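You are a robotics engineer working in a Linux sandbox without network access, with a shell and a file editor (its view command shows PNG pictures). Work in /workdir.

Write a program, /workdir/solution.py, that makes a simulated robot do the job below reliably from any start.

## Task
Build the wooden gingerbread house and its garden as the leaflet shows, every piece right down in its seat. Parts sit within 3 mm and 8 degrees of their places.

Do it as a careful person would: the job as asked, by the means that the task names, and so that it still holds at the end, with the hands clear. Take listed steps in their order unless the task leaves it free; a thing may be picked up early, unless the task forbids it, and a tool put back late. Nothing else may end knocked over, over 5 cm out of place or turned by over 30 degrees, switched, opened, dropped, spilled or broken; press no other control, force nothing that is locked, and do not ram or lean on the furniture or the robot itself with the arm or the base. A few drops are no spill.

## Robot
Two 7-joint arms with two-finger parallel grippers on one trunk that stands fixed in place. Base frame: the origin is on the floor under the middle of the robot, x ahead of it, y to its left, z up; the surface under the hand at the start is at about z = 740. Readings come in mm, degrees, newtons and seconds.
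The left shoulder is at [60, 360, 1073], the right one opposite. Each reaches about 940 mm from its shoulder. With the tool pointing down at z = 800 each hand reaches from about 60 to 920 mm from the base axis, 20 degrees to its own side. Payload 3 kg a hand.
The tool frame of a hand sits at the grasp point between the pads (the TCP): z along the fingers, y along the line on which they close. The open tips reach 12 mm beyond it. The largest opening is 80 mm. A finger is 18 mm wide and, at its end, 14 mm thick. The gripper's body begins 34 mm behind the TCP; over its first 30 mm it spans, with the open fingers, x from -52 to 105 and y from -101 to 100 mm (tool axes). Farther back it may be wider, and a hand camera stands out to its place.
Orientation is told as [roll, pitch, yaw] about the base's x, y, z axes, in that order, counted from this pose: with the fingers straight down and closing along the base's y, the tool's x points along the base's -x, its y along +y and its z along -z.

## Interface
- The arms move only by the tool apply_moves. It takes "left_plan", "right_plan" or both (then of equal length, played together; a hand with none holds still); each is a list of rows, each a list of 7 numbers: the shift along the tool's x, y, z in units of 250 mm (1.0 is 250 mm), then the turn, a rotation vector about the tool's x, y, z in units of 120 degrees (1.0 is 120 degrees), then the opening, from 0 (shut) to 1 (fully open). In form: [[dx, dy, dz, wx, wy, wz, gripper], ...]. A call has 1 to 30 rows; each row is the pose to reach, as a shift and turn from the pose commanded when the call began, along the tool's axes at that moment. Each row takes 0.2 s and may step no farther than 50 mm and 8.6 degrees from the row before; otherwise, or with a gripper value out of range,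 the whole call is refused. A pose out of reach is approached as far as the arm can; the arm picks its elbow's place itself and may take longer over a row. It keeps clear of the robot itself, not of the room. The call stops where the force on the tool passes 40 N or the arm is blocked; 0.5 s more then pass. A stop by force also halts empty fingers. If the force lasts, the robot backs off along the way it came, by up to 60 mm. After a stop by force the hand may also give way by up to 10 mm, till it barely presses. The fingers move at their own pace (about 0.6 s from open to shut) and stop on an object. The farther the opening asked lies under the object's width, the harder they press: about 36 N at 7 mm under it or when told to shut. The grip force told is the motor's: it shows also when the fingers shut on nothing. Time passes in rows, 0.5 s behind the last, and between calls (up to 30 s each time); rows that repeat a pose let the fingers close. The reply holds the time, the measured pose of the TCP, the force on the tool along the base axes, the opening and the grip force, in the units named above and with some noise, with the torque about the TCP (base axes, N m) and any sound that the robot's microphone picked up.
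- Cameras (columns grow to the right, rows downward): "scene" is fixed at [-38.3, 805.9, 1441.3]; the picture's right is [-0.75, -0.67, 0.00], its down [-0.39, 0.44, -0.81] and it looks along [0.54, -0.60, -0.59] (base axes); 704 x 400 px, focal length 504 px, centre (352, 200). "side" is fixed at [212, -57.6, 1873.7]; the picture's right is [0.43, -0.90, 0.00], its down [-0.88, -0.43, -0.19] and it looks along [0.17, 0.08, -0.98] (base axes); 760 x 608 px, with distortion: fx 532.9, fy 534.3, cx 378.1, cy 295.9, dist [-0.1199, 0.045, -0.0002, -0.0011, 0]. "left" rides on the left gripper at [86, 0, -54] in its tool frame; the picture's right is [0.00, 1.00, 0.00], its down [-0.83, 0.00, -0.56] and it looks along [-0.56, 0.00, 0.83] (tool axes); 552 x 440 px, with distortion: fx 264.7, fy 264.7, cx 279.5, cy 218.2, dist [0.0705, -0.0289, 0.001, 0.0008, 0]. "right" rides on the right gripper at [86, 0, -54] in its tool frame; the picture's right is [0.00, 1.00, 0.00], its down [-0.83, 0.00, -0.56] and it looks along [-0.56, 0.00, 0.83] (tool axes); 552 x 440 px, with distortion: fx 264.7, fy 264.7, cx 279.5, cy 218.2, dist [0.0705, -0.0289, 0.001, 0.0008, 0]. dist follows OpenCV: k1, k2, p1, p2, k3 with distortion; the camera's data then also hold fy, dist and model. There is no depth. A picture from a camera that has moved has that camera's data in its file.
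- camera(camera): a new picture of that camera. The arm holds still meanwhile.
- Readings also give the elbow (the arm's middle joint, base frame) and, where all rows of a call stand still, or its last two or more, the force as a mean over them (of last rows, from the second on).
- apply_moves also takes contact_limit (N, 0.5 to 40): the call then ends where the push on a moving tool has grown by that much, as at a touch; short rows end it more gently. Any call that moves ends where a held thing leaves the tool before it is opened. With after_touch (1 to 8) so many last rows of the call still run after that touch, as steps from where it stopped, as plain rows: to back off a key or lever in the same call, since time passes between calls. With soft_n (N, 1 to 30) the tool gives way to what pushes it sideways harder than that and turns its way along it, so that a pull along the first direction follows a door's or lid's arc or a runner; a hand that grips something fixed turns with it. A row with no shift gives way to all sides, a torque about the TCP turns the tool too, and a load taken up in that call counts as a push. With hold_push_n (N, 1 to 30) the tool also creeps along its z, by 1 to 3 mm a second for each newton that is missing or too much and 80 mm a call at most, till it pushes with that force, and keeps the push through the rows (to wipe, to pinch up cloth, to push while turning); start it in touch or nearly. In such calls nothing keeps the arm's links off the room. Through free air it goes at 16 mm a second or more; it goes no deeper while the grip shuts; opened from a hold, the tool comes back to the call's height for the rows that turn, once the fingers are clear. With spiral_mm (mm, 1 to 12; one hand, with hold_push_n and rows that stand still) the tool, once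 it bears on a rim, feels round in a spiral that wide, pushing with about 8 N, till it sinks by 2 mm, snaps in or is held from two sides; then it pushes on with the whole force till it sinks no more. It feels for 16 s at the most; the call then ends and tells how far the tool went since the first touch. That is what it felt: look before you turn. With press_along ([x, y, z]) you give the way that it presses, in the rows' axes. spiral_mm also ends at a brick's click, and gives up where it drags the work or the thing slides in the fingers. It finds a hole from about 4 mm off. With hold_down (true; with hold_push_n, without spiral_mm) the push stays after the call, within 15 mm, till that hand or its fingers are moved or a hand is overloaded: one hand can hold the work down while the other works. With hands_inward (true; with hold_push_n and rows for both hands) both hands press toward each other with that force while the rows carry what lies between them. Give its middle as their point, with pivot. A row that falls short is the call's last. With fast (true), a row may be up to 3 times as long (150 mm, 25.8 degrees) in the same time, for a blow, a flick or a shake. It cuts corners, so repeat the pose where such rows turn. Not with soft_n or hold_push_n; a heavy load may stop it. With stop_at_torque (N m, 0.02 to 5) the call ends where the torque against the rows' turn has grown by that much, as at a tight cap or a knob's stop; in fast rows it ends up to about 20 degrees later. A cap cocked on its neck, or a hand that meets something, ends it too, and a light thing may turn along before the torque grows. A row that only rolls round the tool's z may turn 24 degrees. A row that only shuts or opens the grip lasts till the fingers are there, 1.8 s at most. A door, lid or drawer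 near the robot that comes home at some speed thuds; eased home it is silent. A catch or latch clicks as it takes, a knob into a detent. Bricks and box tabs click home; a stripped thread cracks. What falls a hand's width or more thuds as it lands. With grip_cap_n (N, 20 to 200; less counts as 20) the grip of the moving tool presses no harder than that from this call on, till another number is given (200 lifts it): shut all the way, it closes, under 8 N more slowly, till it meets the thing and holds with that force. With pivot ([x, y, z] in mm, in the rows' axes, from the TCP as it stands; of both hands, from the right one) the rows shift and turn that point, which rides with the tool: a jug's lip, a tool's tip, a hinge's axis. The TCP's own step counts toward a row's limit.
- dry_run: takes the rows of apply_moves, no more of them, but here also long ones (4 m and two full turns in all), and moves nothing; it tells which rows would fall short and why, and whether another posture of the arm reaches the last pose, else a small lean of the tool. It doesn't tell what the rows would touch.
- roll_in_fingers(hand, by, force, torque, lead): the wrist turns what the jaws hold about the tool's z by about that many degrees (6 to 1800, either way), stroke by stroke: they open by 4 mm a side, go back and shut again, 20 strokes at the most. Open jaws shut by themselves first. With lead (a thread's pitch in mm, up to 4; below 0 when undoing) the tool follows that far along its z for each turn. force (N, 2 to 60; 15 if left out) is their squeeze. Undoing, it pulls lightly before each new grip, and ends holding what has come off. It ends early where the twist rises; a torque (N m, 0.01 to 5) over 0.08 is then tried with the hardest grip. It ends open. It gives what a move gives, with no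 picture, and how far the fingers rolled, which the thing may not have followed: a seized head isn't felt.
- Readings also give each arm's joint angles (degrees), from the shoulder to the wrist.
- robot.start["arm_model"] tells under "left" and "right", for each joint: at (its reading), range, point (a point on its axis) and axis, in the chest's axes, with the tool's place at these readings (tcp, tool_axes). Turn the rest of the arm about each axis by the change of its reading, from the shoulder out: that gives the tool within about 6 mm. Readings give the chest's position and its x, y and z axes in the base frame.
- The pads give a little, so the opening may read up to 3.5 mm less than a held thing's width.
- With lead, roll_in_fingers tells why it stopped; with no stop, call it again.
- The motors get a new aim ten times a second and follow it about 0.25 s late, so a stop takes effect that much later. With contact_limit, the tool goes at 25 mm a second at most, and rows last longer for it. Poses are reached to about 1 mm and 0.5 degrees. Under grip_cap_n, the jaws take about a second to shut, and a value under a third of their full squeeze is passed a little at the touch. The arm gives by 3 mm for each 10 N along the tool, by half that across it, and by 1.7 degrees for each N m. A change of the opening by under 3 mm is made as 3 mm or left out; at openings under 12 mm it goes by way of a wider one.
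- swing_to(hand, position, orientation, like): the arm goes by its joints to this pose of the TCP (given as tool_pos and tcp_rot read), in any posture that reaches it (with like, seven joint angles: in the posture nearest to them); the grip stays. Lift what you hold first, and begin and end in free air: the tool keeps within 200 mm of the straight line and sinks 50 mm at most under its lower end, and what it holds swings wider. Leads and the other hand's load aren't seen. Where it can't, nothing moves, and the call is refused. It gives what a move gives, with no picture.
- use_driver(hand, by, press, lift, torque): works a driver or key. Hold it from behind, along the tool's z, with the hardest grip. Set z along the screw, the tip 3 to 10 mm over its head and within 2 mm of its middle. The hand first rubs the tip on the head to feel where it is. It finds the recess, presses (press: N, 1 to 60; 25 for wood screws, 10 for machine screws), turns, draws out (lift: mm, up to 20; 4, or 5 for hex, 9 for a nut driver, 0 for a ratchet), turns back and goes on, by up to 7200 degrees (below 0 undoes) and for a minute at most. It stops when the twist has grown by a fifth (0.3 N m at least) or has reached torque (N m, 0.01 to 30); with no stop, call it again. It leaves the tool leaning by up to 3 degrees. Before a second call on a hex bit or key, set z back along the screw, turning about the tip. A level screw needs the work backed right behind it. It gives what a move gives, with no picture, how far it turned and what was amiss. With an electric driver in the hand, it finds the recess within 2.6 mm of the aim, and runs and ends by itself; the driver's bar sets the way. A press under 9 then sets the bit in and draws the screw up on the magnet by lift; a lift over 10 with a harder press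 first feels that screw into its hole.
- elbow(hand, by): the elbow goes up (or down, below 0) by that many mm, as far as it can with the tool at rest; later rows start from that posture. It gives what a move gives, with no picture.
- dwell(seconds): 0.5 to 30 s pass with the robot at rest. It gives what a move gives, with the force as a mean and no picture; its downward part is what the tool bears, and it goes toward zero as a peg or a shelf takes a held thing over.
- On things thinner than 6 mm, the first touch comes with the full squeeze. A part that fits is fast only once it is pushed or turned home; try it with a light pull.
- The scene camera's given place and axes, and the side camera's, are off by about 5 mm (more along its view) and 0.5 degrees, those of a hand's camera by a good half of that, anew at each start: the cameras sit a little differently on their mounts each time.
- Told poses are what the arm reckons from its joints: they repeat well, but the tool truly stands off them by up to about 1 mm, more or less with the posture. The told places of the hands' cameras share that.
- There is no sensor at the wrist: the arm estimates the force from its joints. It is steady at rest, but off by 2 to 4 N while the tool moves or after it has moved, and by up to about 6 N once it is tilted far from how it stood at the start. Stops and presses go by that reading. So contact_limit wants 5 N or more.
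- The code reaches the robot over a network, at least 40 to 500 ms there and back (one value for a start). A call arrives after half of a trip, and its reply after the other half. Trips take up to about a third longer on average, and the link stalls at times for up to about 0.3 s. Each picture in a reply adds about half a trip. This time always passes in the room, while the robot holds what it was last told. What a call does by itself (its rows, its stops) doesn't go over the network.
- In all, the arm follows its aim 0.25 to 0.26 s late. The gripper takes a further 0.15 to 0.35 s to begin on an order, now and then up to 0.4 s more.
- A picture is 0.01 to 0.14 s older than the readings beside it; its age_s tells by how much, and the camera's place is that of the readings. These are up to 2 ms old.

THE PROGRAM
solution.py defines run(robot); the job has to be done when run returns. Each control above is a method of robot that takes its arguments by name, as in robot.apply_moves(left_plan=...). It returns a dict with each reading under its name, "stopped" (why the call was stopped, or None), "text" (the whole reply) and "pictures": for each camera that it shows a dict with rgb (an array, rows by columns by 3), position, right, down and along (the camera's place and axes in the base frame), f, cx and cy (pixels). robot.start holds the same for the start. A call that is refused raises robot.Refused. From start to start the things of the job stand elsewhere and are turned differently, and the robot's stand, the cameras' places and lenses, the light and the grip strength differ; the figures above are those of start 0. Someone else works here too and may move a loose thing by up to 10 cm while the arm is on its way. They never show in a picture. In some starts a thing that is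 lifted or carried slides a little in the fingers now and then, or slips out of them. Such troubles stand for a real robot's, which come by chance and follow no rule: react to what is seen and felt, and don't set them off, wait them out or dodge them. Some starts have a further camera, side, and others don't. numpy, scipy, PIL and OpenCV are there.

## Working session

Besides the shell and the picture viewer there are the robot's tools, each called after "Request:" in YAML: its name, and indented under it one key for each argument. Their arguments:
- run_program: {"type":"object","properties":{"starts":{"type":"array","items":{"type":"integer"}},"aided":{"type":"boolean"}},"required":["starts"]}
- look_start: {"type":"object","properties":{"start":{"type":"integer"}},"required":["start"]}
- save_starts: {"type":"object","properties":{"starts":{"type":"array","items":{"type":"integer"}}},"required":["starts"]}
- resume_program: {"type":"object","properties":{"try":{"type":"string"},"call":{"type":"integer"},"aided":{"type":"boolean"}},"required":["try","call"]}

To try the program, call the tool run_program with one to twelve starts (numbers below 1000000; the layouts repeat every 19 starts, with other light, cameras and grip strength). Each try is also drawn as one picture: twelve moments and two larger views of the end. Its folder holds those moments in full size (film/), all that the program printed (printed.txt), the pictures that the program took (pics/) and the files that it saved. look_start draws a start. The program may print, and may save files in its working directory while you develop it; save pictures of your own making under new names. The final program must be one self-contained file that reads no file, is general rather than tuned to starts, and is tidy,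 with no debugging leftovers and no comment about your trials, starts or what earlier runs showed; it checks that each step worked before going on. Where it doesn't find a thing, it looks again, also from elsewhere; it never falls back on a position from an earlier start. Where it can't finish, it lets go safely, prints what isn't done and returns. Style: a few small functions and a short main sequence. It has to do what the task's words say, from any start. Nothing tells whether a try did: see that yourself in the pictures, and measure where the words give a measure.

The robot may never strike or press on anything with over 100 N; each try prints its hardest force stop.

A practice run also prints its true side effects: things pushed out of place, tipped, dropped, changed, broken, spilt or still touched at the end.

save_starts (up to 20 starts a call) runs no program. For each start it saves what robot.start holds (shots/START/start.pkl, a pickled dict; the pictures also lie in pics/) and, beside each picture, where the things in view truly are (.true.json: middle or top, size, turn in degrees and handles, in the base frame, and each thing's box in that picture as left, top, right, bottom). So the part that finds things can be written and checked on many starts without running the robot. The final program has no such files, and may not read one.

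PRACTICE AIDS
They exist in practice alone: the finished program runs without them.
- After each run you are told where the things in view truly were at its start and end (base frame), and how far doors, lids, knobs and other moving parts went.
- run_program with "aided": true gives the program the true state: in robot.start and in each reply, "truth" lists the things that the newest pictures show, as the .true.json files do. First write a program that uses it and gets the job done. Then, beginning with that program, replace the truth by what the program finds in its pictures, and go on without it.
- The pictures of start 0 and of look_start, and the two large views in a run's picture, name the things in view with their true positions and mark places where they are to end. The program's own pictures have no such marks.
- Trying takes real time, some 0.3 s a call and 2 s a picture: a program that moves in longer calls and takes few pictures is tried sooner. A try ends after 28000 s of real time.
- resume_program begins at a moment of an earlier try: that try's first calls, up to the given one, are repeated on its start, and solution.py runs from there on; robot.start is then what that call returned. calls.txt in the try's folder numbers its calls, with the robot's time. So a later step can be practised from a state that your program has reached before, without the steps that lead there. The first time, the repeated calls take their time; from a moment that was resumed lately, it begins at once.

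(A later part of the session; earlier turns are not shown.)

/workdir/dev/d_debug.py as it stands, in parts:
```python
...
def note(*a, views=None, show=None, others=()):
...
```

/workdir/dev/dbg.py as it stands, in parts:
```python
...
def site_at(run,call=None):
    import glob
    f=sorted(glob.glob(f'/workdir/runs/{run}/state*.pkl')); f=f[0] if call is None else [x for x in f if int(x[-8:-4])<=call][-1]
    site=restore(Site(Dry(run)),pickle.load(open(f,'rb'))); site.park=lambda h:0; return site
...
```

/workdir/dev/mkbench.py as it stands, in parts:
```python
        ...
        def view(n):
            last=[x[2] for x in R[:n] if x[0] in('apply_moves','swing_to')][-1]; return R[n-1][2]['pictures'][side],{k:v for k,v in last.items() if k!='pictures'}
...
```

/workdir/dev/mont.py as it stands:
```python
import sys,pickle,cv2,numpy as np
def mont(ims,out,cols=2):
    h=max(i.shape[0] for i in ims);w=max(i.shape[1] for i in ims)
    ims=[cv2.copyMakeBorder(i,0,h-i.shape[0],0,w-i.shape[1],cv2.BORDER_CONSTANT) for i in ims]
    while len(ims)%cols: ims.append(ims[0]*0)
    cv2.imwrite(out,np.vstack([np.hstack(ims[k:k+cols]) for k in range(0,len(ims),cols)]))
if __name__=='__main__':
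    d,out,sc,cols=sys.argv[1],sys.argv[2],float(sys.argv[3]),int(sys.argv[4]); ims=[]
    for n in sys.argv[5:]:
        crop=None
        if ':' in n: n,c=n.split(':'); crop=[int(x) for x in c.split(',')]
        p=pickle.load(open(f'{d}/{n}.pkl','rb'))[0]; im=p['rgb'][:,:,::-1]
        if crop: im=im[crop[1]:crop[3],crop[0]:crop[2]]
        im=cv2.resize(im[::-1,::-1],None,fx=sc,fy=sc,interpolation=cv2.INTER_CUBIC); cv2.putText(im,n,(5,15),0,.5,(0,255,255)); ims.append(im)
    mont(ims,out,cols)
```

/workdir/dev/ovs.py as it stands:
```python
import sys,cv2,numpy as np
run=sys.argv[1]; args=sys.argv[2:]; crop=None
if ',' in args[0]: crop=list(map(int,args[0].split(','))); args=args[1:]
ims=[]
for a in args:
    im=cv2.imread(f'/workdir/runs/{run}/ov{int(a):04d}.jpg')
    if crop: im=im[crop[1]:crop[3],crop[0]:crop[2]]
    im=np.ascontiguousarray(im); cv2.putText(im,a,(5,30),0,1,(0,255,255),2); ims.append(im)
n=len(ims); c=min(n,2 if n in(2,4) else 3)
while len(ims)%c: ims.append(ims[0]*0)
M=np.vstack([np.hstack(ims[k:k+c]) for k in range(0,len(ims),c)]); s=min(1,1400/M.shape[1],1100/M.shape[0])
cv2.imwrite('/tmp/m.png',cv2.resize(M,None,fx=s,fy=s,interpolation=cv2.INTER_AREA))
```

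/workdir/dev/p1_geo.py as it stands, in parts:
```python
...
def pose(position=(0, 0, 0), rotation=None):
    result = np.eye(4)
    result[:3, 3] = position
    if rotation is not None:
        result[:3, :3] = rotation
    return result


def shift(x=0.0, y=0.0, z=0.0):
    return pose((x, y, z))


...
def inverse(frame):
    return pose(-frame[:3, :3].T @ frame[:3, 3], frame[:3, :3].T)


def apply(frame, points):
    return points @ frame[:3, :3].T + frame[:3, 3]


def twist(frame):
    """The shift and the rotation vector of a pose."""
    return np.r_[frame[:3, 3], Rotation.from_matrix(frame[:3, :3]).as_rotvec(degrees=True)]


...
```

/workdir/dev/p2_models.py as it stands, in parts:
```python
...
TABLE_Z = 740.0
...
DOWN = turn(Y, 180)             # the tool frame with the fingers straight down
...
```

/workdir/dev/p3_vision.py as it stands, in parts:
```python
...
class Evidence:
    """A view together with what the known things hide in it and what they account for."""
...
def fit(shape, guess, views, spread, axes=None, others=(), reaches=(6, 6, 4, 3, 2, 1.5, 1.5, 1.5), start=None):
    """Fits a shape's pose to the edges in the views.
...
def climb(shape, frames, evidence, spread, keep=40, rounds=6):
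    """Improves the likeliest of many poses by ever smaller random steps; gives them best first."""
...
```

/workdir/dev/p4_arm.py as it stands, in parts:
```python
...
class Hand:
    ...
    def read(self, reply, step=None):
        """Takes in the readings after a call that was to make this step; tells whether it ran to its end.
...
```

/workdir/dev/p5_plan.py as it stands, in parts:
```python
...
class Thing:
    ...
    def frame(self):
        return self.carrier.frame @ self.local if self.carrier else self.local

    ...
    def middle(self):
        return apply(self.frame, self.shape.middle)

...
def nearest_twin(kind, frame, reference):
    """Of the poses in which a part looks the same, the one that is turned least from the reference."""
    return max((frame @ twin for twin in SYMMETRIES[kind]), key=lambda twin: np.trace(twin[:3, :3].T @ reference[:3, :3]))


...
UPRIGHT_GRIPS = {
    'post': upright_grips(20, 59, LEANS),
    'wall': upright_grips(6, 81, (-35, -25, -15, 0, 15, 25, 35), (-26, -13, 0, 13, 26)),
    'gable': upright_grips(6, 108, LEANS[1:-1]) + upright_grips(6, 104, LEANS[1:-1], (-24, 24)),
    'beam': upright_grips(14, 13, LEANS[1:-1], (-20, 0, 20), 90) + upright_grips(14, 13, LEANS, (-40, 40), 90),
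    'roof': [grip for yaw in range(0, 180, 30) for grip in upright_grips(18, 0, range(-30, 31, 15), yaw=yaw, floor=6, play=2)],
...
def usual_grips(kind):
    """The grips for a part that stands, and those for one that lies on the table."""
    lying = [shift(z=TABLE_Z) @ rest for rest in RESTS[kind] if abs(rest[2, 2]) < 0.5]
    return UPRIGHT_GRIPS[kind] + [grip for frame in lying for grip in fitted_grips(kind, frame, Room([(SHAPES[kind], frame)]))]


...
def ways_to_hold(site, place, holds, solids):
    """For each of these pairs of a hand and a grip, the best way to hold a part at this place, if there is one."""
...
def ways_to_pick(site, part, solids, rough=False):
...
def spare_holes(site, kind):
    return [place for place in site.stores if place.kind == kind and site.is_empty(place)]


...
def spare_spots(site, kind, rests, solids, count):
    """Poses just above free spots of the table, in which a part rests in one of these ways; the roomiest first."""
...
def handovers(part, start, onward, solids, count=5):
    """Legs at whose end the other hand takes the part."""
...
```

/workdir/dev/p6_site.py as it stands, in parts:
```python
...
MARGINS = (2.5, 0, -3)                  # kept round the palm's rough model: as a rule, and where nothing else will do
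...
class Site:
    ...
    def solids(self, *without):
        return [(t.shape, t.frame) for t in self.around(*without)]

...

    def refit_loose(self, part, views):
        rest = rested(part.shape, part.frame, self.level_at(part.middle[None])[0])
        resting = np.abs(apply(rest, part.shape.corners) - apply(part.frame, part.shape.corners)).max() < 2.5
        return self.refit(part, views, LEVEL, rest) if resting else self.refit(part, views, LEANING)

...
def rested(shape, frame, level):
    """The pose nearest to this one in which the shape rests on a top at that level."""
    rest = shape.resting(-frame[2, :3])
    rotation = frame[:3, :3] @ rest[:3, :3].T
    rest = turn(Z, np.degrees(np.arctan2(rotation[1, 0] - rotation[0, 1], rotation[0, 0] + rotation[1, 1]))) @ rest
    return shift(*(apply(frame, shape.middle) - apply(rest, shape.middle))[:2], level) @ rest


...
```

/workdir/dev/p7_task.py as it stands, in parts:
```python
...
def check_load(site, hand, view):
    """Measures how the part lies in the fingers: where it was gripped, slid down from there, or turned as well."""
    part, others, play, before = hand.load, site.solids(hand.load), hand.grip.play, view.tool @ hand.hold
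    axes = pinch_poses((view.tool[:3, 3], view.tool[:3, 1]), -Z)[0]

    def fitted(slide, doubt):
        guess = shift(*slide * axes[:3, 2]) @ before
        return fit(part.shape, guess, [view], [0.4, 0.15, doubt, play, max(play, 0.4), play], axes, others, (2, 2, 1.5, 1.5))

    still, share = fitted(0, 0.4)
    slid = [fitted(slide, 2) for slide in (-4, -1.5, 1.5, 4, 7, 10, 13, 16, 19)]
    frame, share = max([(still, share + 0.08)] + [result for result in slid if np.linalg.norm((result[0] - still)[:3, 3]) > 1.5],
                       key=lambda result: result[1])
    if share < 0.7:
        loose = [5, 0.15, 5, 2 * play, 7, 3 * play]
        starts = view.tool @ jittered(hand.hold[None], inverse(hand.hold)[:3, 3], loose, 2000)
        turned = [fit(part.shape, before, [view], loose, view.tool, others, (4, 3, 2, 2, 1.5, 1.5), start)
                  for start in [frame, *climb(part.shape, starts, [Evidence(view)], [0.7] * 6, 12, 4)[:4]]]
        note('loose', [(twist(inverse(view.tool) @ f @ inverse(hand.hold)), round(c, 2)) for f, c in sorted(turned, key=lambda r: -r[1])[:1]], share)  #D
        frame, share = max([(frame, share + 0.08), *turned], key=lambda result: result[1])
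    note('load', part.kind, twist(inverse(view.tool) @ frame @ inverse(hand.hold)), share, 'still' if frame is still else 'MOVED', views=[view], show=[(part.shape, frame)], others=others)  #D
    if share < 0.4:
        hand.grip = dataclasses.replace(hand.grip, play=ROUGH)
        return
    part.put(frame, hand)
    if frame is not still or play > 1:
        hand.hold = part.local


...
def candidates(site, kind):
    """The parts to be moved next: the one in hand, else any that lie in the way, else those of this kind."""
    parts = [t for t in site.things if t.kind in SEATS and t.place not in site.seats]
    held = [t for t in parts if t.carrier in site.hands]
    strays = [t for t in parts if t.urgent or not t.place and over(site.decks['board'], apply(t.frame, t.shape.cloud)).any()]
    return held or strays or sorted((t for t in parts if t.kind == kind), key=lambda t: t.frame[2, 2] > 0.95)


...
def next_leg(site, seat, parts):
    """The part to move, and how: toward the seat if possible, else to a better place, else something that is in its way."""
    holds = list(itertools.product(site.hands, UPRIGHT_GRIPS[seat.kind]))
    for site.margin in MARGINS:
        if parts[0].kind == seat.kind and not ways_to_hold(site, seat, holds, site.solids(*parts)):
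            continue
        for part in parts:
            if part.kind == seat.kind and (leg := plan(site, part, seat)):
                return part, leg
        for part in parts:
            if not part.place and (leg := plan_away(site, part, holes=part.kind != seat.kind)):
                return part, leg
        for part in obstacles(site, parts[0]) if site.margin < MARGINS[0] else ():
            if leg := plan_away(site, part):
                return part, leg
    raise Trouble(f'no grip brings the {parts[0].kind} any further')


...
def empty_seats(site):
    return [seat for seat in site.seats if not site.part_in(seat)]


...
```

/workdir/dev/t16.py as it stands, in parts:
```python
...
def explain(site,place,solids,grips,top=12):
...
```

Request:
run_program:
  starts: [3,12,14,17]

```text
start 3: the program ran to its end; ended at 1080 s after 641 calls; force stops 0; side effects: none; picture: runs/016_start3/film.png
truly, at the start (base frame, mm): snowy base board middle [628.0, -70.0, 749.0], turned -90.0 degrees; grooved corner post middle [662.0, -276.0, 787.0], turned -90.0 degrees; grooved corner post middle [662.0, -336.0, 787.0], turned -90.0 degrees; grooved corner post middle [663.0, -396.0, 787.0], turned -90.0 degrees; grooved corner post middle [663.0, -456.0, 787.0], turned -90.0 degrees; window wall middle [598.0, 261.0, 788.0], turned -104.0 degrees; window wall middle [647.0, 249.0, 788.0], turned -104.0 degrees; door gable middle [695.0, 237.0, 809.0], turned -104.0 degrees; door gable middle [744.0, 225.0, 809.0], turned -104.0 degrees; white ridge beam middle [455.0, -23.0, 753.0], turned 158.0 degrees; roof panel middle [490.0, 138.0, 756.0], turned -2.0 degrees; roof panel middle [472.0, 301.0, 756.0], turned 108.0 degrees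; red chimney middle [747.0, -522.0, 751.0], turned 55.0 degrees; wooden lollipop middle [732.0, -316.0, 791.0], turned -90.0 degrees; wooden lollipop middle [733.0, -416.0, 791.0], turned -90.0 degrees; wooden gumdrop middle [621.0, -229.0, 756.0], turned -62.0 degrees
truly, at the end (base frame, mm): snowy base board middle [628.0, -70.0, 749.0], turned -90.0 degrees; grooved corner post middle [708.0, -15.0, 787.0], turned 179.0 degrees; grooved corner post middle [708.0, -125.0, 787.0], turned -179.0 degrees; grooved corner post middle [618.0, -14.0, 787.0], turned -180.0 degrees; grooved corner post middle [618.0, -125.0, 787.0], turned -180.0 degrees; window wall middle [662.0, -14.0, 801.0], turned 0.0 degrees; window wall middle [662.0, -125.0, 801.0], turned -180.0 degrees; door gable middle [708.0, -69.0, 822.0], turned -90.0 degrees; door gable middle [617.0, -69.0, 822.0], turned -90.0 degrees; white ridge beam middle [661.0, -69.0, 883.0], turned -90.0 degrees; roof panel middle [663.0, -118.0, 868.0], turned 90.0 degrees; roof panel middle [663.0, -19.0, 868.0], turned -90.0 degrees; red chimney middle [661.0, -69.0, 908.0], turned 180.0 degrees; wooden lollipop middle [583.0, 36.0, 791.0], turned -90.0 degrees; wooden lollipop middle [583.0, -176.0, 791.0], turned 90.0 degrees; wooden gumdrop middle [545.0, -43.0, 762.0], turned -153.0 degrees
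The house and its garden are built.

start 12: the program ran to its end; ended at 1128 s after 642 calls; force stops 0; side effects: none; picture: runs/016_start12/film.png
truly, at the start (base frame, mm): snowy base board middle [553.0, 68.0, 749.0], turned -90.0 degrees; grooved corner post middle [615.0, -113.0, 787.0], turned -91.0 degrees; grooved corner post middle [614.0, -173.0, 787.0], turned -91.0 degrees; grooved corner post middle [613.0, -233.0, 787.0], turned -91.0 degrees; grooved corner post middle [612.0, -293.0, 787.0], turned -91.0 degrees; window wall middle [571.0, 336.0, 788.0], turned -98.0 degrees; window wall middle [620.0, 330.0, 788.0], turned -98.0 degrees; door gable middle [670.0, 323.0, 809.0], turned -98.0 degrees; door gable middle [719.0, 317.0, 809.0], turned -98.0 degrees; white ridge beam middle [393.0, -159.0, 753.0], turned 17.0 degrees; roof panel middle [429.0, 337.0, 756.0], turned -61.0 degrees; roof panel middle [576.0, 579.0, 756.0], turned -52.0 degrees; red chimney middle [558.0, -400.0, 763.0], turned 7.0 degrees; wooden lollipop middle [685.0, -154.0, 791.0], turned -91.0 degrees; wooden lollipop middle [683.0, -254.0, 791.0], turned -91.0 degrees; wooden gumdrop middle [719.0, 39.0, 756.0], turned 95.0 degrees
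truly, at the end (base frame, mm): snowy base board middle [553.0, 68.0, 749.0], turned -90.0 degrees; grooved corner post middle [634.0, 123.0, 787.0], turned 180.0 degrees; grooved corner post middle [633.0, 12.0, 787.0], turned 179.0 degrees; grooved corner post middle [543.0, 123.0, 787.0], turned 88.0 degrees; grooved corner post middle [543.0, 12.0, 787.0], turned -90.0 degrees; window wall middle [589.0, 122.0, 801.0], turned 0.0 degrees; window wall middle [588.0, 12.0, 801.0], turned 0.0 degrees; door gable middle [634.0, 68.0, 822.0], turned -90.0 degrees; door gable middle [543.0, 67.0, 822.0], turned 90.0 degrees; white ridge beam middle [588.0, 67.0, 883.0], turned -90.0 degrees; roof panel middle [589.0, 18.0, 868.0], turned 90.0 degrees; roof panel middle [589.0, 117.0, 868.0], turned 90.0 degrees; red chimney middle [588.0, 67.0, 908.0], turned -180.0 degrees; wooden lollipop middle [508.0, 174.0, 791.0], turned -90.0 degrees; wooden lollipop middle [508.0, -38.0, 791.0], turned -90.0 degrees; wooden gumdrop middle [470.0, 41.0, 762.0], turned -55.0 degrees
The house and its garden are built.

start 14: the program ran to its end; ended at 948 s after 438 calls; force stops 0; side effects: none; picture: runs/016_start14/film.png
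truly, at the start (base frame, mm): snowy base board middle [681.0, -79.0, 749.0], turned 0.0 degrees; grooved corner post middle [698.0, -275.0, 787.0], turned -90.0 degrees; grooved corner post middle [698.0, -335.0, 787.0], turned -90.0 degrees; grooved corner post middle [698.0, -395.0, 787.0], turned -90.0 degrees; grooved corner post middle [698.0, -455.0, 787.0], turned -90.0 degrees; window wall middle [650.0, 186.0, 788.0], turned -96.0 degrees; window wall middle [700.0, 181.0, 788.0], turned -96.0 degrees; door gable middle [749.0, 176.0, 809.0], turned -96.0 degrees; door gable middle [799.0, 171.0, 809.0], turned -96.0 degrees; white ridge beam middle [497.0, 41.0, 753.0], turned 172.0 degrees; roof panel middle [535.0, 192.0, 756.0], turned 7.0 degrees; roof panel middle [667.0, 371.0, 756.0], turned -147.0 degrees; red chimney middle [843.0, -145.0, 763.0], turned 89.0 degrees; wooden lollipop middle [768.0, -315.0, 791.0], turned -90.0 degrees; wooden lollipop middle [768.0, -415.0, 791.0], turned -90.0 degrees; wooden gumdrop middle [593.0, -539.0, 756.0], turned -16.0 degrees
truly, at the end (base frame, mm): snowy base board middle [681.0, -79.0, 749.0], turned 0.0 degrees; grooved corner post middle [627.0, 1.0, 787.0], turned -90.0 degrees; grooved corner post middle [737.0, 0.0, 787.0], turned -90.0 degrees; grooved corner post middle [626.0, -89.0, 787.0], turned -91.0 degrees; grooved corner post middle [736.0, -90.0, 787.0], turned -90.0 degrees; window wall middle [627.0, -44.0, 801.0], turned -91.0 degrees; window wall middle [737.0, -45.0, 801.0], turned -91.0 degrees; door gable middle [683.0, 0.0, 822.0], turned 0.0 degrees; door gable middle [682.0, -90.0, 822.0], turned 0.0 degrees; white ridge beam middle [683.0, -44.0, 883.0], turned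 180.0 degrees; roof panel middle [732.0, -44.0, 868.0], turned 0.0 degrees; roof panel middle [633.0, -45.0, 868.0], turned 0.0 degrees; red chimney middle [683.0, -43.0, 908.0], turned 89.0 degrees; wooden lollipop middle [575.0, -124.0, 791.0], turned 0.0 degrees; wooden lollipop middle [787.0, -125.0, 791.0], turned 180.0 degrees; wooden gumdrop middle [593.0, -539.0, 756.0], turned -16.0 degrees
Trying again: no grip brings the gumdrop any further.
Not done. Still to be seated: gumdrop, gumdrop, gumdrop, gumdrop, fence, fence.

start 17: the program ran to its end; ended at 1041 s after 494 calls; force stops 0; side effects: none; picture: runs/016_start17/film.png
truly, at the start (base frame, mm): snowy base board middle [648.0, -4.0, 749.0], turned 174.0 degrees; grooved corner post middle [653.0, -183.0, 787.0], turned -83.0 degrees; grooved corner post middle [660.0, -243.0, 787.0], turned -83.0 degrees; grooved corner post middle [668.0, -302.0, 787.0], turned -83.0 degrees; grooved corner post middle [675.0, -362.0, 787.0], turned -83.0 degrees; window wall middle [644.0, 289.0, 788.0], turned -89.0 degrees; window wall middle [694.0, 290.0, 788.0], turned -89.0 degrees; door gable middle [744.0, 291.0, 809.0], turned -89.0 degrees; door gable middle [794.0, 292.0, 809.0], turned -89.0 degrees; white ridge beam middle [455.0, -50.0, 753.0], turned 22.0 degrees; roof panel middle [508.0, 235.0, 756.0], turned 23.0 degrees; roof panel middle [598.0, 427.0, 756.0], turned 104.0 degrees; red chimney middle [782.0, -158.0, 751.0], turned 66.0 degrees; wooden lollipop middle [727.0, -214.0, 791.0], turned -83.0 degrees; wooden lollipop middle [740.0, -313.0, 791.0], turned -83.0 degrees; wooden gumdrop middle [449.0, -255.0, 756.0], turned 31.0 degrees
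truly, at the end (base frame, mm): snowy base board middle [648.0, -4.0, 749.0], turned 174.0 degrees; grooved corner post middle [694.0, -90.0, 787.0], turned 174.0 degrees; grooved corner post middle [585.0, -78.0, 787.0], turned 174.0 degrees; grooved corner post middle [704.0, 0.0, 787.0], turned 174.0 degrees; grooved corner post middle [594.0, 12.0, 787.0], turned 172.0 degrees; window wall middle [699.0, -45.0, 801.0], turned -96.0 degrees; window wall middle [589.0, -34.0, 801.0], turned 84.0 degrees; door gable middle [639.0, -84.0, 822.0], turned 174.0 degrees; door gable middle [649.0, 6.0, 822.0], turned 174.0 degrees; white ridge beam middle [645.0, -38.0, 883.0], turned -6.0 degrees; roof panel middle [694.0, -44.0, 868.0], turned -6.0 degrees; roof panel middle [595.0, -34.0, 868.0], turned 174.0 degrees; red chimney middle [645.0, -38.0, 908.0], turned -6.0 degrees; wooden lollipop middle [758.0, 30.0, 791.0], turned -6.0 degrees; wooden lollipop middle [547.0, 52.0, 791.0], turned -6.0 degrees; wooden gumdrop middle [449.0, -255.0, 756.0], turned 31.0 degrees
Trying again: no grip brings the gumdrop any further.
Trying again: no grip brings the gumdrop any further.
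Trying again: no grip brings the gumdrop any further.
Not done. Still to be seated: gumdrop, gumdrop, gumdrop, fence, fence.
```

```bash
cd /workdir/dev; cat > br.sh <<'E'
#!/bin/bash
python brief.py "$@" | sed -E 's/( d)+/ d/g' | cut -c1-${W:-240} | grep -v -E "goal: g[0-9.]+ P ok0.(7|8|9)[0-9]*$"
E
chmod +x br.sh; ./br.sh 016_start3 016_start12 016_start14 016_start17; grep -A12 "lollipop" ../runs/016_start14/log.txt | tail -22 | cut -c1-250; grep "dry_run" ../runs/016_start17/log.txt | tail -8 | cut -c1-250; cat t16.py
```

```text
== 016_start3
c47 gumdrop r c0.0 w18 hole: g16.6 M[1,0,0,0,-4,0] P ok0.81
c359 chimney r c9.4 w24 goal: g23.7 M[2,0,-2,-1,-1,-4] x F12.46 x F13.34 @ F2.72 ok0.81/6
c513 gumdrop r c2.1 w18 goal: g16.6 P ok0.69
1080s c641 p152 END cpu 244.86 wall 1171.33 rss 618
== 016_start12
c48 gumdrop l c0.0 w18 hole: g17.1 P ok0.74
c281 beam l c0.0 w14 goal: g13.9 x F7.58 x F-0.64 ok0.86
c504 gumdrop r c2.1 w18 goal: g16.8 P ok0.67
1128s c642 p144 END cpu 274.99 wall 1239.3 rss 594
== 016_start14
c301 roof l c2.7 w18 goal: g16.6 M[1,0,7,0,0,0]
c314 roof l c0.4 w18 goal: P ok0.93
c356 lollipop r c0.2 w10 goal: g9.4 P ok0.74/2
c409 gumdrop r c12.3 w18 goal: S(gumdrop [882,-358,750] z1.0 0.53 #195)
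c417 gumdrop r c15.3 w18 goal: g17.0 M[6,0,-4,0,-7,0] !!c432 no grip brings the gumdrop any further
948s c438 p100 END cpu 227.6 wall 959.71 rss 375
== 016_start17
c121 post r c0.0 w20 goal: g19.6 x F10.26 P ok0.83
c337 chimney r c5.7 w30 R spot: g23.6 S(chimney [491,227,751] z0.07 0.69 #162)
c438 gumdrop r c14.2 w18 hole: g16.6 M[0,0,0,0,-3,0] P ok0.8
c464 gumdrop l c9.7 w18 goal: g16.6 P ok0.71 !!c489 no grip brings the gumdrop any further !!c490 no grip brings the gumdrop any further !!c491 no grip brings the gumdrop any further
1041s c494 p111 END cpu 214.9 wall 1032.48 rss 336
804s c392 p91 gripped lollipop 9.4 [ 0.26  0.27 -0.28  0.01 -0.27 -0.04] 
822s c398 p92 load lollipop [ 0.19  0.05  0.2   0.08 -0.01 -0.  ] 0.77 still  #187
822s c398 p92 follow board [-0.99  0.65 -0.33  0.1   0.11 -0.17] 0.83  #188
825s c400 p93 loose [(array([-0.97, -0.  ,  0.91, -0.14,  8.02,  0.19]), 0.63)] 0.65 
825s c400 p93 load lollipop [ 0.09  0.04  0.3   0.05 -0.11  0.04] 0.73 still  #189
825s c400 p93 follow board [-0.01  0.24 -0.27 -0.07 -0.11 -0.03] 0.77  #190
834s c404 p93 pushed lollipop True [-0.35 -0.37  0.19  0.17  0.08 -0.03] 
839s c408 p94 follow board [-0.05 -0.   -0.56  0.07  0.06 -0.01] 0.8  #191
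839s c408 p94 refit lollipop [-0.08 -0.74 -0.32 -0.74  0.47 -0.41] 0.73  #192
839s c408 p94 left lollipop 0.73 1 [-0.08 -0.74  0.   -0.74  0.47 -0.41] 
839s c409 p94 LEG gumdrop right 12.3 18 0.25 [ 0.  0. 16.  0. 55.  0.] goal 
863s c414 p95 refit gumdrop [ 0.32  0.69 -0.07 -0.    0.   -0.12] 0.65  #193
865s c416 p96 refit gumdrop [-0.29  0.11 -0.04  0.   -0.    0.19] 0.49  #194
865s c416 p96 search gumdrop [(array([ 882., -358.,  750.]), 1.0, 0.53), (array([ 882., -358.,  751.]), 1.0, 0.53), (array([ 883., -358.,  756.]), 1.0, 0.47), (array([ 883., -358.,  756.]), 1.0, 0.47)]  #195
865s c416 p96 refit gumdrop [-0.02 -0.   -0.02 -0.02  0.05  0.04] 0.62  #196
865s c417 p96 LEG gumdrop right 15.3 18 0.25 [ 0.  0. 16.  0. 55.  0.] goal 
878s c420 p97 refit gumdrop [-0.1   0.02 -0.9   0.06 -0.05 -0.03] 0.67  #197
880s c422 p98 refit gumdrop [ 0.46  0.56 -0.35 -0.09  0.11 -0.1 ] 0.65  #198
880s c422 p98 refit gumdrop [-0.01  0.01  0.01  0.01  0.02 -0.12] 0.72  #199
887s c426 p98 gripped gumdrop 17.0 [ 0.33  0.08 -0.12  0.4  -0.17  0.18] 
894s c430 p99 loose [(array([ 5.56, -0.1 , -4.36,  0.05, -7.43,  0.26]), 0.81)] 0.5 
894s c430 p99 load gumdrop [ 5.56 -0.1  -4.36  0.05 -7.43  0.26] 0.81 MOVED  #200
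from t13 import *
def advance_to(site,n):
    g=site.things[-1].local
    for seat in site.seats[:n]:
        free=[t for t in site.things if t.kind==seat.kind and t.place not in site.seats]
        if not free or seat.kind=='gumdrop': site.things.append(Thing('gumdrop',g)); free=site.things[-1:]
        part=free[0]; part.put(seat.frame,seat.carrier); part.place=seat
def explain(site,place,solids,grips,top=12):
    room=Room([*solids,(place.shape,place.frame)]); rows=[]
    cases=[(g,place.frame@tw@g.frame) for g in grips for tw in SYMMETRIES[place.kind]]
    cases=[c for c in cases if c[1][2,2]<-0.1]
    if not cases: print('no cases'); return
    T=np.array([c[1] for c in cases]); S=[h.chain.solve(shift(*40*place.way_out)@T) for h in site.hands]
    for k,(g,t) in enumerate(cases):
        p=[room.clearance(PALM,backed(t,z,place.way_out)) for z in HEIGHTS]; f=[room.clearance(fingers(g.width+SPARE),backed(t,z,place.way_out)) for z in HEIGHTS]
        w=[round(room.clearance(WRIST,h.chain.wrist(t,s[0][k]))) for h,s in zip(site.hands,S)]
        rows.append((-min(min(p),12)-3*min(min(f),1.4)+ (1+t[2,2])*2,g.width,Rotation.from_matrix((t@DOWN)[:3,:3]).as_euler('xyz',degrees=True).round(),np.round(p),round(min(f),1),'ik',S[0][1][k].round(),S[1][1][k].round(),'wrist',w,round(t[2,3]-207*t[2,2]-740)))
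    for r in sorted(rows,key=lambda r:r[0])[:top]: print(*r[1:])
if __name__=='__main__':
    i,n=int(sys.argv[1]),int(sys.argv[2]); site=truth_site(i); advance_to(site,n); seat=site.seats[n]
    part=[t for t in site.things if t.kind==seat.kind and t.place not in site.seats][0]
    print('seat',seat.kind); explain(site,seat,site.solids(part),UPRIGHT_GRIPS[seat.kind])
```

```bash
cd /workdir/dev; cat > t50.py <<'E'
from t16 import *
import dbg
run,c=sys.argv[1],int(sys.argv[2])
site=site_at(run,c); seat=empty_seats(site)[0]; parts=candidates(site,seat.kind)
print('seat',seat.kind,seat.frame[:3,3],[(p.kind,p.middle.round(),round(p.frame[2,2],2),p.place is not None) for p in parts], 'failures',len(site.failures))
holds=list(itertools.product(site.hands,UPRIGHT_GRIPS[seat.kind]))
for site.margin in MARGINS:
    w=ways_to_hold(site,seat,holds,site.solids(*parts)); print(site.margin,[(h.side,twist(g.frame@DOWN)[4].round(),round(x.cost,1)) for (h,g),x in w.items()])
explain(site,seat,site.solids(*parts),UPRIGHT_GRIPS[seat.kind],8)
for t in site.things:
    if t.place in site.seats: print(t.kind,twist(inverse(nearest_twin(t.kind,t.place.frame,t.frame))@t.frame).round(1),end='; ')
E
export OMP_NUM_THREADS=1; python t50.py 016_start14 432 > /tmp/a.txt & python t50.py 016_start17 489 > /tmp/b.txt; wait; cat /tmp/a.txt; echo; cat /tmp/b.txt
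```

```text
seat gumdrop [ 653.83 -126.24  757.96] [('gumdrop', array([ 654., -126.,  785.]), np.float64(1.0), False)] failures 0
2.5 [('right', np.float64(55.0), np.float64(8.6))]
0 [('right', np.float64(-37.0), np.float64(9.7)), ('right', np.float64(55.0), np.float64(8.6))]
-3 [('right', np.float64(-37.0), np.float64(9.7)), ('right', np.float64(55.0), np.float64(8.6))]
18 [ -0.  55. -91.] [ 5.  4.  6. 16. 16. 16.] 1.1 ik -1.0 51.0 wrist [16, 16] 152
18 [  0. -37. 100.] [ 2.  8.  4.  2. 12. 16.] 1.2 ik -1.0 59.0 wrist [16, 16] 200
18 [ -0.  55. -80.] [ 2.  3.  8. 14. 16. 16.] 1.2 ik -1.0 52.0 wrist [16, 16] 152
18 [  0. -37.  90.] [-1. -1.  1.  3. 15. 16.] 1.2 ik -1.0 59.0 wrist [16, 16] 200
18 [  0. -40. 100.] [-3.  6.  7.  4. 14. 16.] 1.5 ik -1.0 58.0 wrist [16, 16] 193
18 [ -0. -40. 110.] [-3. -1. -4. -2.  7. 16.] 1.5 ik -1.0 56.0 wrist [16, 16] 193
18 [  0. -40.  90.] [-3.  1.  2.  5. 16. 16.] 1.3 ik -1.0 58.0 wrist [16, 16] 193
18 [  0.  55. -70.] [-2.  1.  3.  5. 12. 16.] 0.9 ik -1.0 51.0 wrist [11, 16] 152
post [ 0.4  0.4  0.   0.   0.1 -0.3]; post [ 0.2  0.3  0.  -0.   0.2 -0.3]; post [ 0.3  0.1  0.  -0.1  0.1  0.1]; post [ 0.5  0.1  0.  -0.1  0.   0.2]; lollipop [-0.6 -0.2 -0.   0.4  0.1  1. ]; lollipop [-0.1 -0.7  0.  -0.7  0.5 -0.4]; wall [ 0.1  0.7 -0.   0.1 -0.3 -0.5]; wall [-0.1  0.1  0.  -0.1  0.3  0.3]; gable [-0.1 -0.1  0.8  0.4  0.1  0.5]; gable [ 0.2 -0.5 -0.   0.2 -0.   0.2]; roof [-0.5 -0.1  1.1 -0.4  0.5  0.2]; roof [-0.8 -1.4  0.6  0.3 -0.3 -0.2]; beam [-0.1 -0.3  0.1 -0.7  0.2 -0.1]; chimney [-0.   0.3  0.   0.2  0.  -0.3]; 
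seat gumdrop [625.22  44.9  756.79] [('gumdrop', array([ 449., -254.,  756.]), np.float64(1.0), False), ('gumdrop', array([ 839., -392.,  756.]), np.float64(1.0), False), ('gumdrop', array([ 528., -457.,  756.]), np.float64(1.0), False)] failures 0
2.5 []
0 []
-3 []
18 [  -0.  -40. -106.] [ 9. 10.  7.  4. 14. 16.] 1.5 ik 57.0 -1.0 wrist [16, 16] 192
18 [ 0. 55. 84.] [ 5.  5.  6. 16. 16. 16.] 1.3 ik 50.0 -1.0 wrist [16, 16] 151
18 [  -0.  -43. -106.] [ 4. 11.  9.  6. 15. 16.] 1.1 ik 56.0 -1.0 wrist [16, 16] 185
18 [ -0. -43. -96.] [ 3.  3.  3.  8. 16. 16.] 1.5 ik 56.0 -1.0 wrist [16, 16] 185
18 [  -0.  -37. -106.] [ 8.  8.  4.  2. 11. 16.] 1.1 ik 58.0 -1.0 wrist [16, 16] 199
18 [ 0. 55. 74.] [ 2.  3.  9. 13. 16. 16.] 1.1 ik 51.0 -1.0 wrist [16, 16] 151
18 [ -0. -40. -96.] [ 1.  1.  2.  6. 16. 16.] 1.1 ik 57.0 -1.0 wrist [16, 16] 192
18 [ -0. -37. -96.] [-1. -1.  1.  3. 14. 16.] 1.5 ik 58.0 -1.0 wrist [16, 16] 199
post [ 0.7 -0.1 -0.  -0.2  0.4 -0.2]; post [ 0.5 -0.1 -0.  -0.6  0.6 -0.4]; post [ 0.5  0.1 -0.  -0.3  0.5 -0.4]; post [ 0.5 -0.2 -0.  -0.5  0.8 -0.4]; lollipop [-0.  -0.7 -0.   0.   1.   0. ]; lollipop [-0.   0.8 -0.  -0.1  0.6 -0.3]; wall [-0.3  0.1  0.   0.3  1.   0.1]; wall [-0.3 -0.3  0.  -0.7  0.9  0. ]; gable [-0.5 -0.   0.2  0.6  0.2 -0.4]; gable [-1.3 -0.1  0.   0.1  0.3 -0.3]; roof [-0.   1.1  0.2 -0.6 -0.2  0.2]; roof [-0.9 -0.9  0.6  0.2 -0.  -0.5]; beam [-0.1 -0.4 -0.   0.3 -0.1 -0.2]; chimney [-0.5  0.6 -0.  -0.2  0.3  0.1]; gumdrop [-0.5  0.3  0.  -0.1 -0.2  0.1]; 
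```

```bash
cd /workdir/dev; cat > t51.py <<'E'
from t16 import *
site=site_at('016_start14',432); seat=empty_seats(site)[0]; part=candidates(site,seat.kind)[0]; h=part.carrier
print(twist(inverse(part.local)@DOWN),h.grip, part.frame.round(2))
solids=site.solids(part); start=ways_to_pick(site,part,solids); g=list(start)[0][1]
as_it_is = pose(rotation=part.frame[:3, :3]) @ shift(*-part.shape.middle)
as_it_is = shift(z=-apply(as_it_is, part.shape.corners)[:, 2].min()) @ as_it_is
sp=spare_spots(site,'gumdrop',[as_it_is],solids,10)
for p in sp[:3]:
    print(p.middle,len(ways_to_hold(site,p,start,solids))); explain(site,p,solids,[g],2)
onward={k:w.cost for k,w in ways_to_hold(site,spare_holes(site,'gumdrop')[0],list(itertools.product(site.hands,usual_grips('gumdrop'))),solids).items()}
print(len(onward),[(k[0].side) for k in onward][:40]); print(len(handovers(part,start,onward,solids)))
E
OMP_NUM_THREADS=1 python t51.py; python ovs.py 016_start14 193 194 195 196 198 199 200
```

```text
[-1.15  0.19  9.53  0.18 62.16  0.23] Grip(frame=array([[-0.57,  0.  , -0.82,  0.  ],
       [ 0.  ,  1.  ,  0.  ,  0.  ],
       [ 0.82,  0.  , -0.57, 16.  ],
       [ 0.  ,  0.  ,  0.  ,  1.  ]]), width=18, cost=0.0, play=0.25) [[  -0.01    1.      0.    653.82]
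 [  -1.     -0.01    0.01 -126.51]
 [   0.01   -0.      1.    781.39]
 [   0.      0.      0.      1.  ]]
[640.76 382.31 758.12] 0
18 [  0.  62. 137.] [-3.  7. 16. 16. 16. 16.] 3.8 ik 20.0 -1.0 wrist [16, 9] 121
18 [  0.  62. 146.] [-3.  7. 16. 16. 16. 16.] 3.8 ik -1.0 -1.0 wrist [-14, 1] 121
[509.04 147.91 758.12] 0
18 [   0.   62. -152.] [-3.  7. 16. 16. 16. 16.] 3.8 ik 37.0 -1.0 wrist [16, -38] 121
18 [   0.   62. -142.] [-3.  7. 16. 16. 16. 16.] 3.8 ik 39.0 -1.0 wrist [16, -45] 121
[531.3  200.49 758.12] 0
18 [  0.  62. 118.] [-3.  7. 16. 16. 16. 16.] 3.8 ik 3.0 -1.0 wrist [-13, 16] 121
18 [  0.  62. 128.] [-3.  7. 16. 16. 16. 16.] 3.8 ik -1.0 -1.0 wrist [-11, 16] 121
23 ['left', 'left', 'left', 'left', 'left', 'left', 'left', 'left', 'left', 'left', 'left', 'right', 'right', 'right', 'right', 'right', 'right', 'right', 'right', 'right', 'right', 'right', 'right']
0
```

View /tmp/m.png

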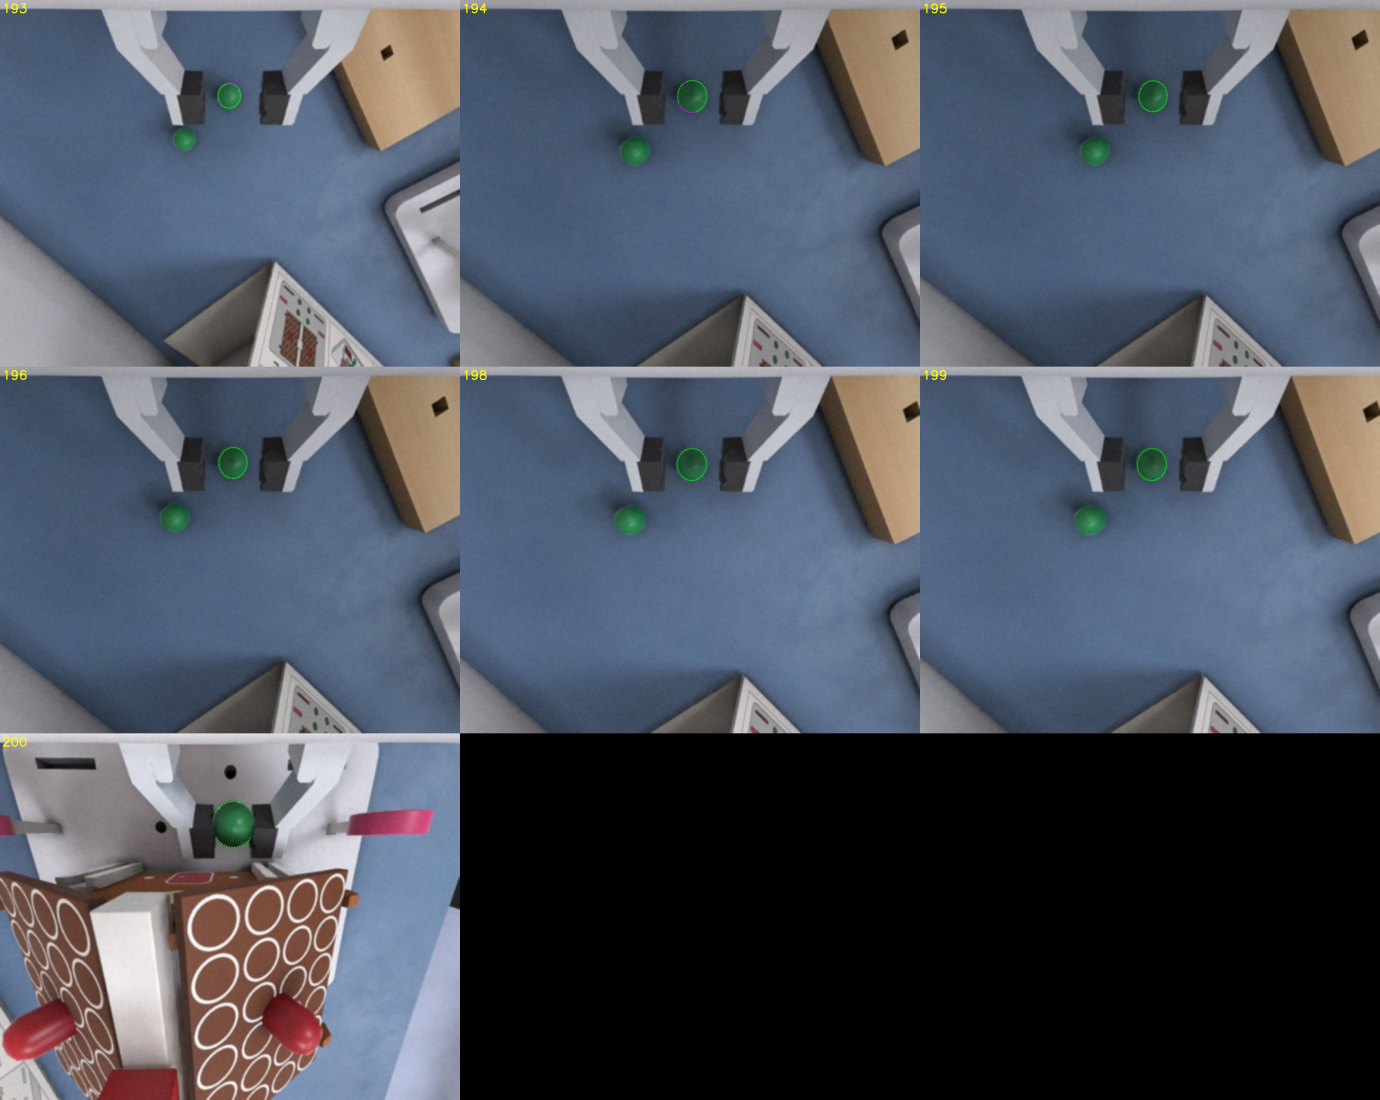

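```bash
cd /workdir/dev; python - <<'E'
s=open('p6_site.py').read()
s=s.replace('''    def refit_loose(self, part, views):
        rest = rested(''','''    def refit_loose(self, part, views):
        part.local = shift(z=max(TABLE_Z - apply(part.frame, part.shape.corners)[:, 2].min(), 0)) @ part.frame
        rest = rested(''')
open('p6_site.py','w').write(s)
s=open('p7_task.py').read()
s=s.replace('''    holds = list(itertools.product(site.hands, UPRIGHT_GRIPS[seat.kind]))
    for site.margin in MARGINS:''','''    holds = list(itertools.product(site.hands, UPRIGHT_GRIPS[seat.kind]))
    for deck in site.decks.values():
        deck.local = rested(deck.shape, deck.frame, TABLE_Z)
    for site.margin in MARGINS:''')
s=s.replace('''        turned = [fit(part.shape, before, [view], loose, view.tool, others, (4, 3, 2, 2, 1.5, 1.5), start)
                  for start in [frame, *climb(part.shape, starts, [Evidence(view)], [0.7] * 6, 12, 4)[:4]]]
''','''        starts = [frame, *climb(part.shape, starts, [Evidence(view)], [0.7] * 6, 12, 4)[:4]]
        for spread in ([5, 0.15, 5, play, play, play], loose):
            fits = [fit(part.shape, before, [view], spread, view.tool, others, (4, 3, 2, 2, 1.5, 1.5), start) for start in starts]
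            frame, share = max([(frame, share), *[(fitted, found - 0.08) for fitted, found in fits]], key=lambda result: result[1])
''')
a=s.index("        note('loose'"); b=s.index("    note('load'")
s=s[:a]+s[b:]
open('p7_task.py','w').write(s)
E
sed -n '/^def check_load/,/^def hand_over/p' p7_task.py
```

```text
def check_load(site, hand, view):
    """Measures how the part lies in the fingers: where it was gripped, slid down from there, or turned as well."""
    part, others, play, before = hand.load, site.solids(hand.load), hand.grip.play, view.tool @ hand.hold
    axes = pinch_poses((view.tool[:3, 3], view.tool[:3, 1]), -Z)[0]

    def fitted(slide, doubt):
        guess = shift(*slide * axes[:3, 2]) @ before
        return fit(part.shape, guess, [view], [0.4, 0.15, doubt, play, max(play, 0.4), play], axes, others, (2, 2, 1.5, 1.5))

    still, share = fitted(0, 0.4)
    slid = [fitted(slide, 2) for slide in (-4, -1.5, 1.5, 4, 7, 10, 13, 16, 19)]
    frame, share = max([(still, share + 0.08)] + [result for result in slid if np.linalg.norm((result[0] - still)[:3, 3]) > 1.5],
                       key=lambda result: result[1])
    if share < 0.7:
        loose = [5, 0.15, 5, 2 * play, 7, 3 * play]
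        starts = view.tool @ jittered(hand.hold[None], inverse(hand.hold)[:3, 3], loose, 2000)
        starts = [frame, *climb(part.shape, starts, [Evidence(view)], [0.7] * 6, 12, 4)[:4]]
        for spread in ([5, 0.15, 5, play, play, play], loose):
            fits = [fit(part.shape, before, [view], spread, view.tool, others, (4, 3, 2, 2, 1.5, 1.5), start) for start in starts]
            frame, share = max([(frame, share), *[(fitted, found - 0.08) for fitted, found in fits]], key=lambda result: result[1])
    note('load', part.kind, twist(inverse(view.tool) @ frame @ inverse(hand.hold)), share, 'still' if frame is still else 'MOVED', views=[view], show=[(part.shape, frame)], others=others)  #D
    if share < 0.4:
        hand.grip = dataclasses.replace(hand.grip, play=ROUGH)
        return
    part.put(frame, hand)
    if frame is not still or play > 1:
        hand.hold = part.local


def hand_over(site, leg):
```

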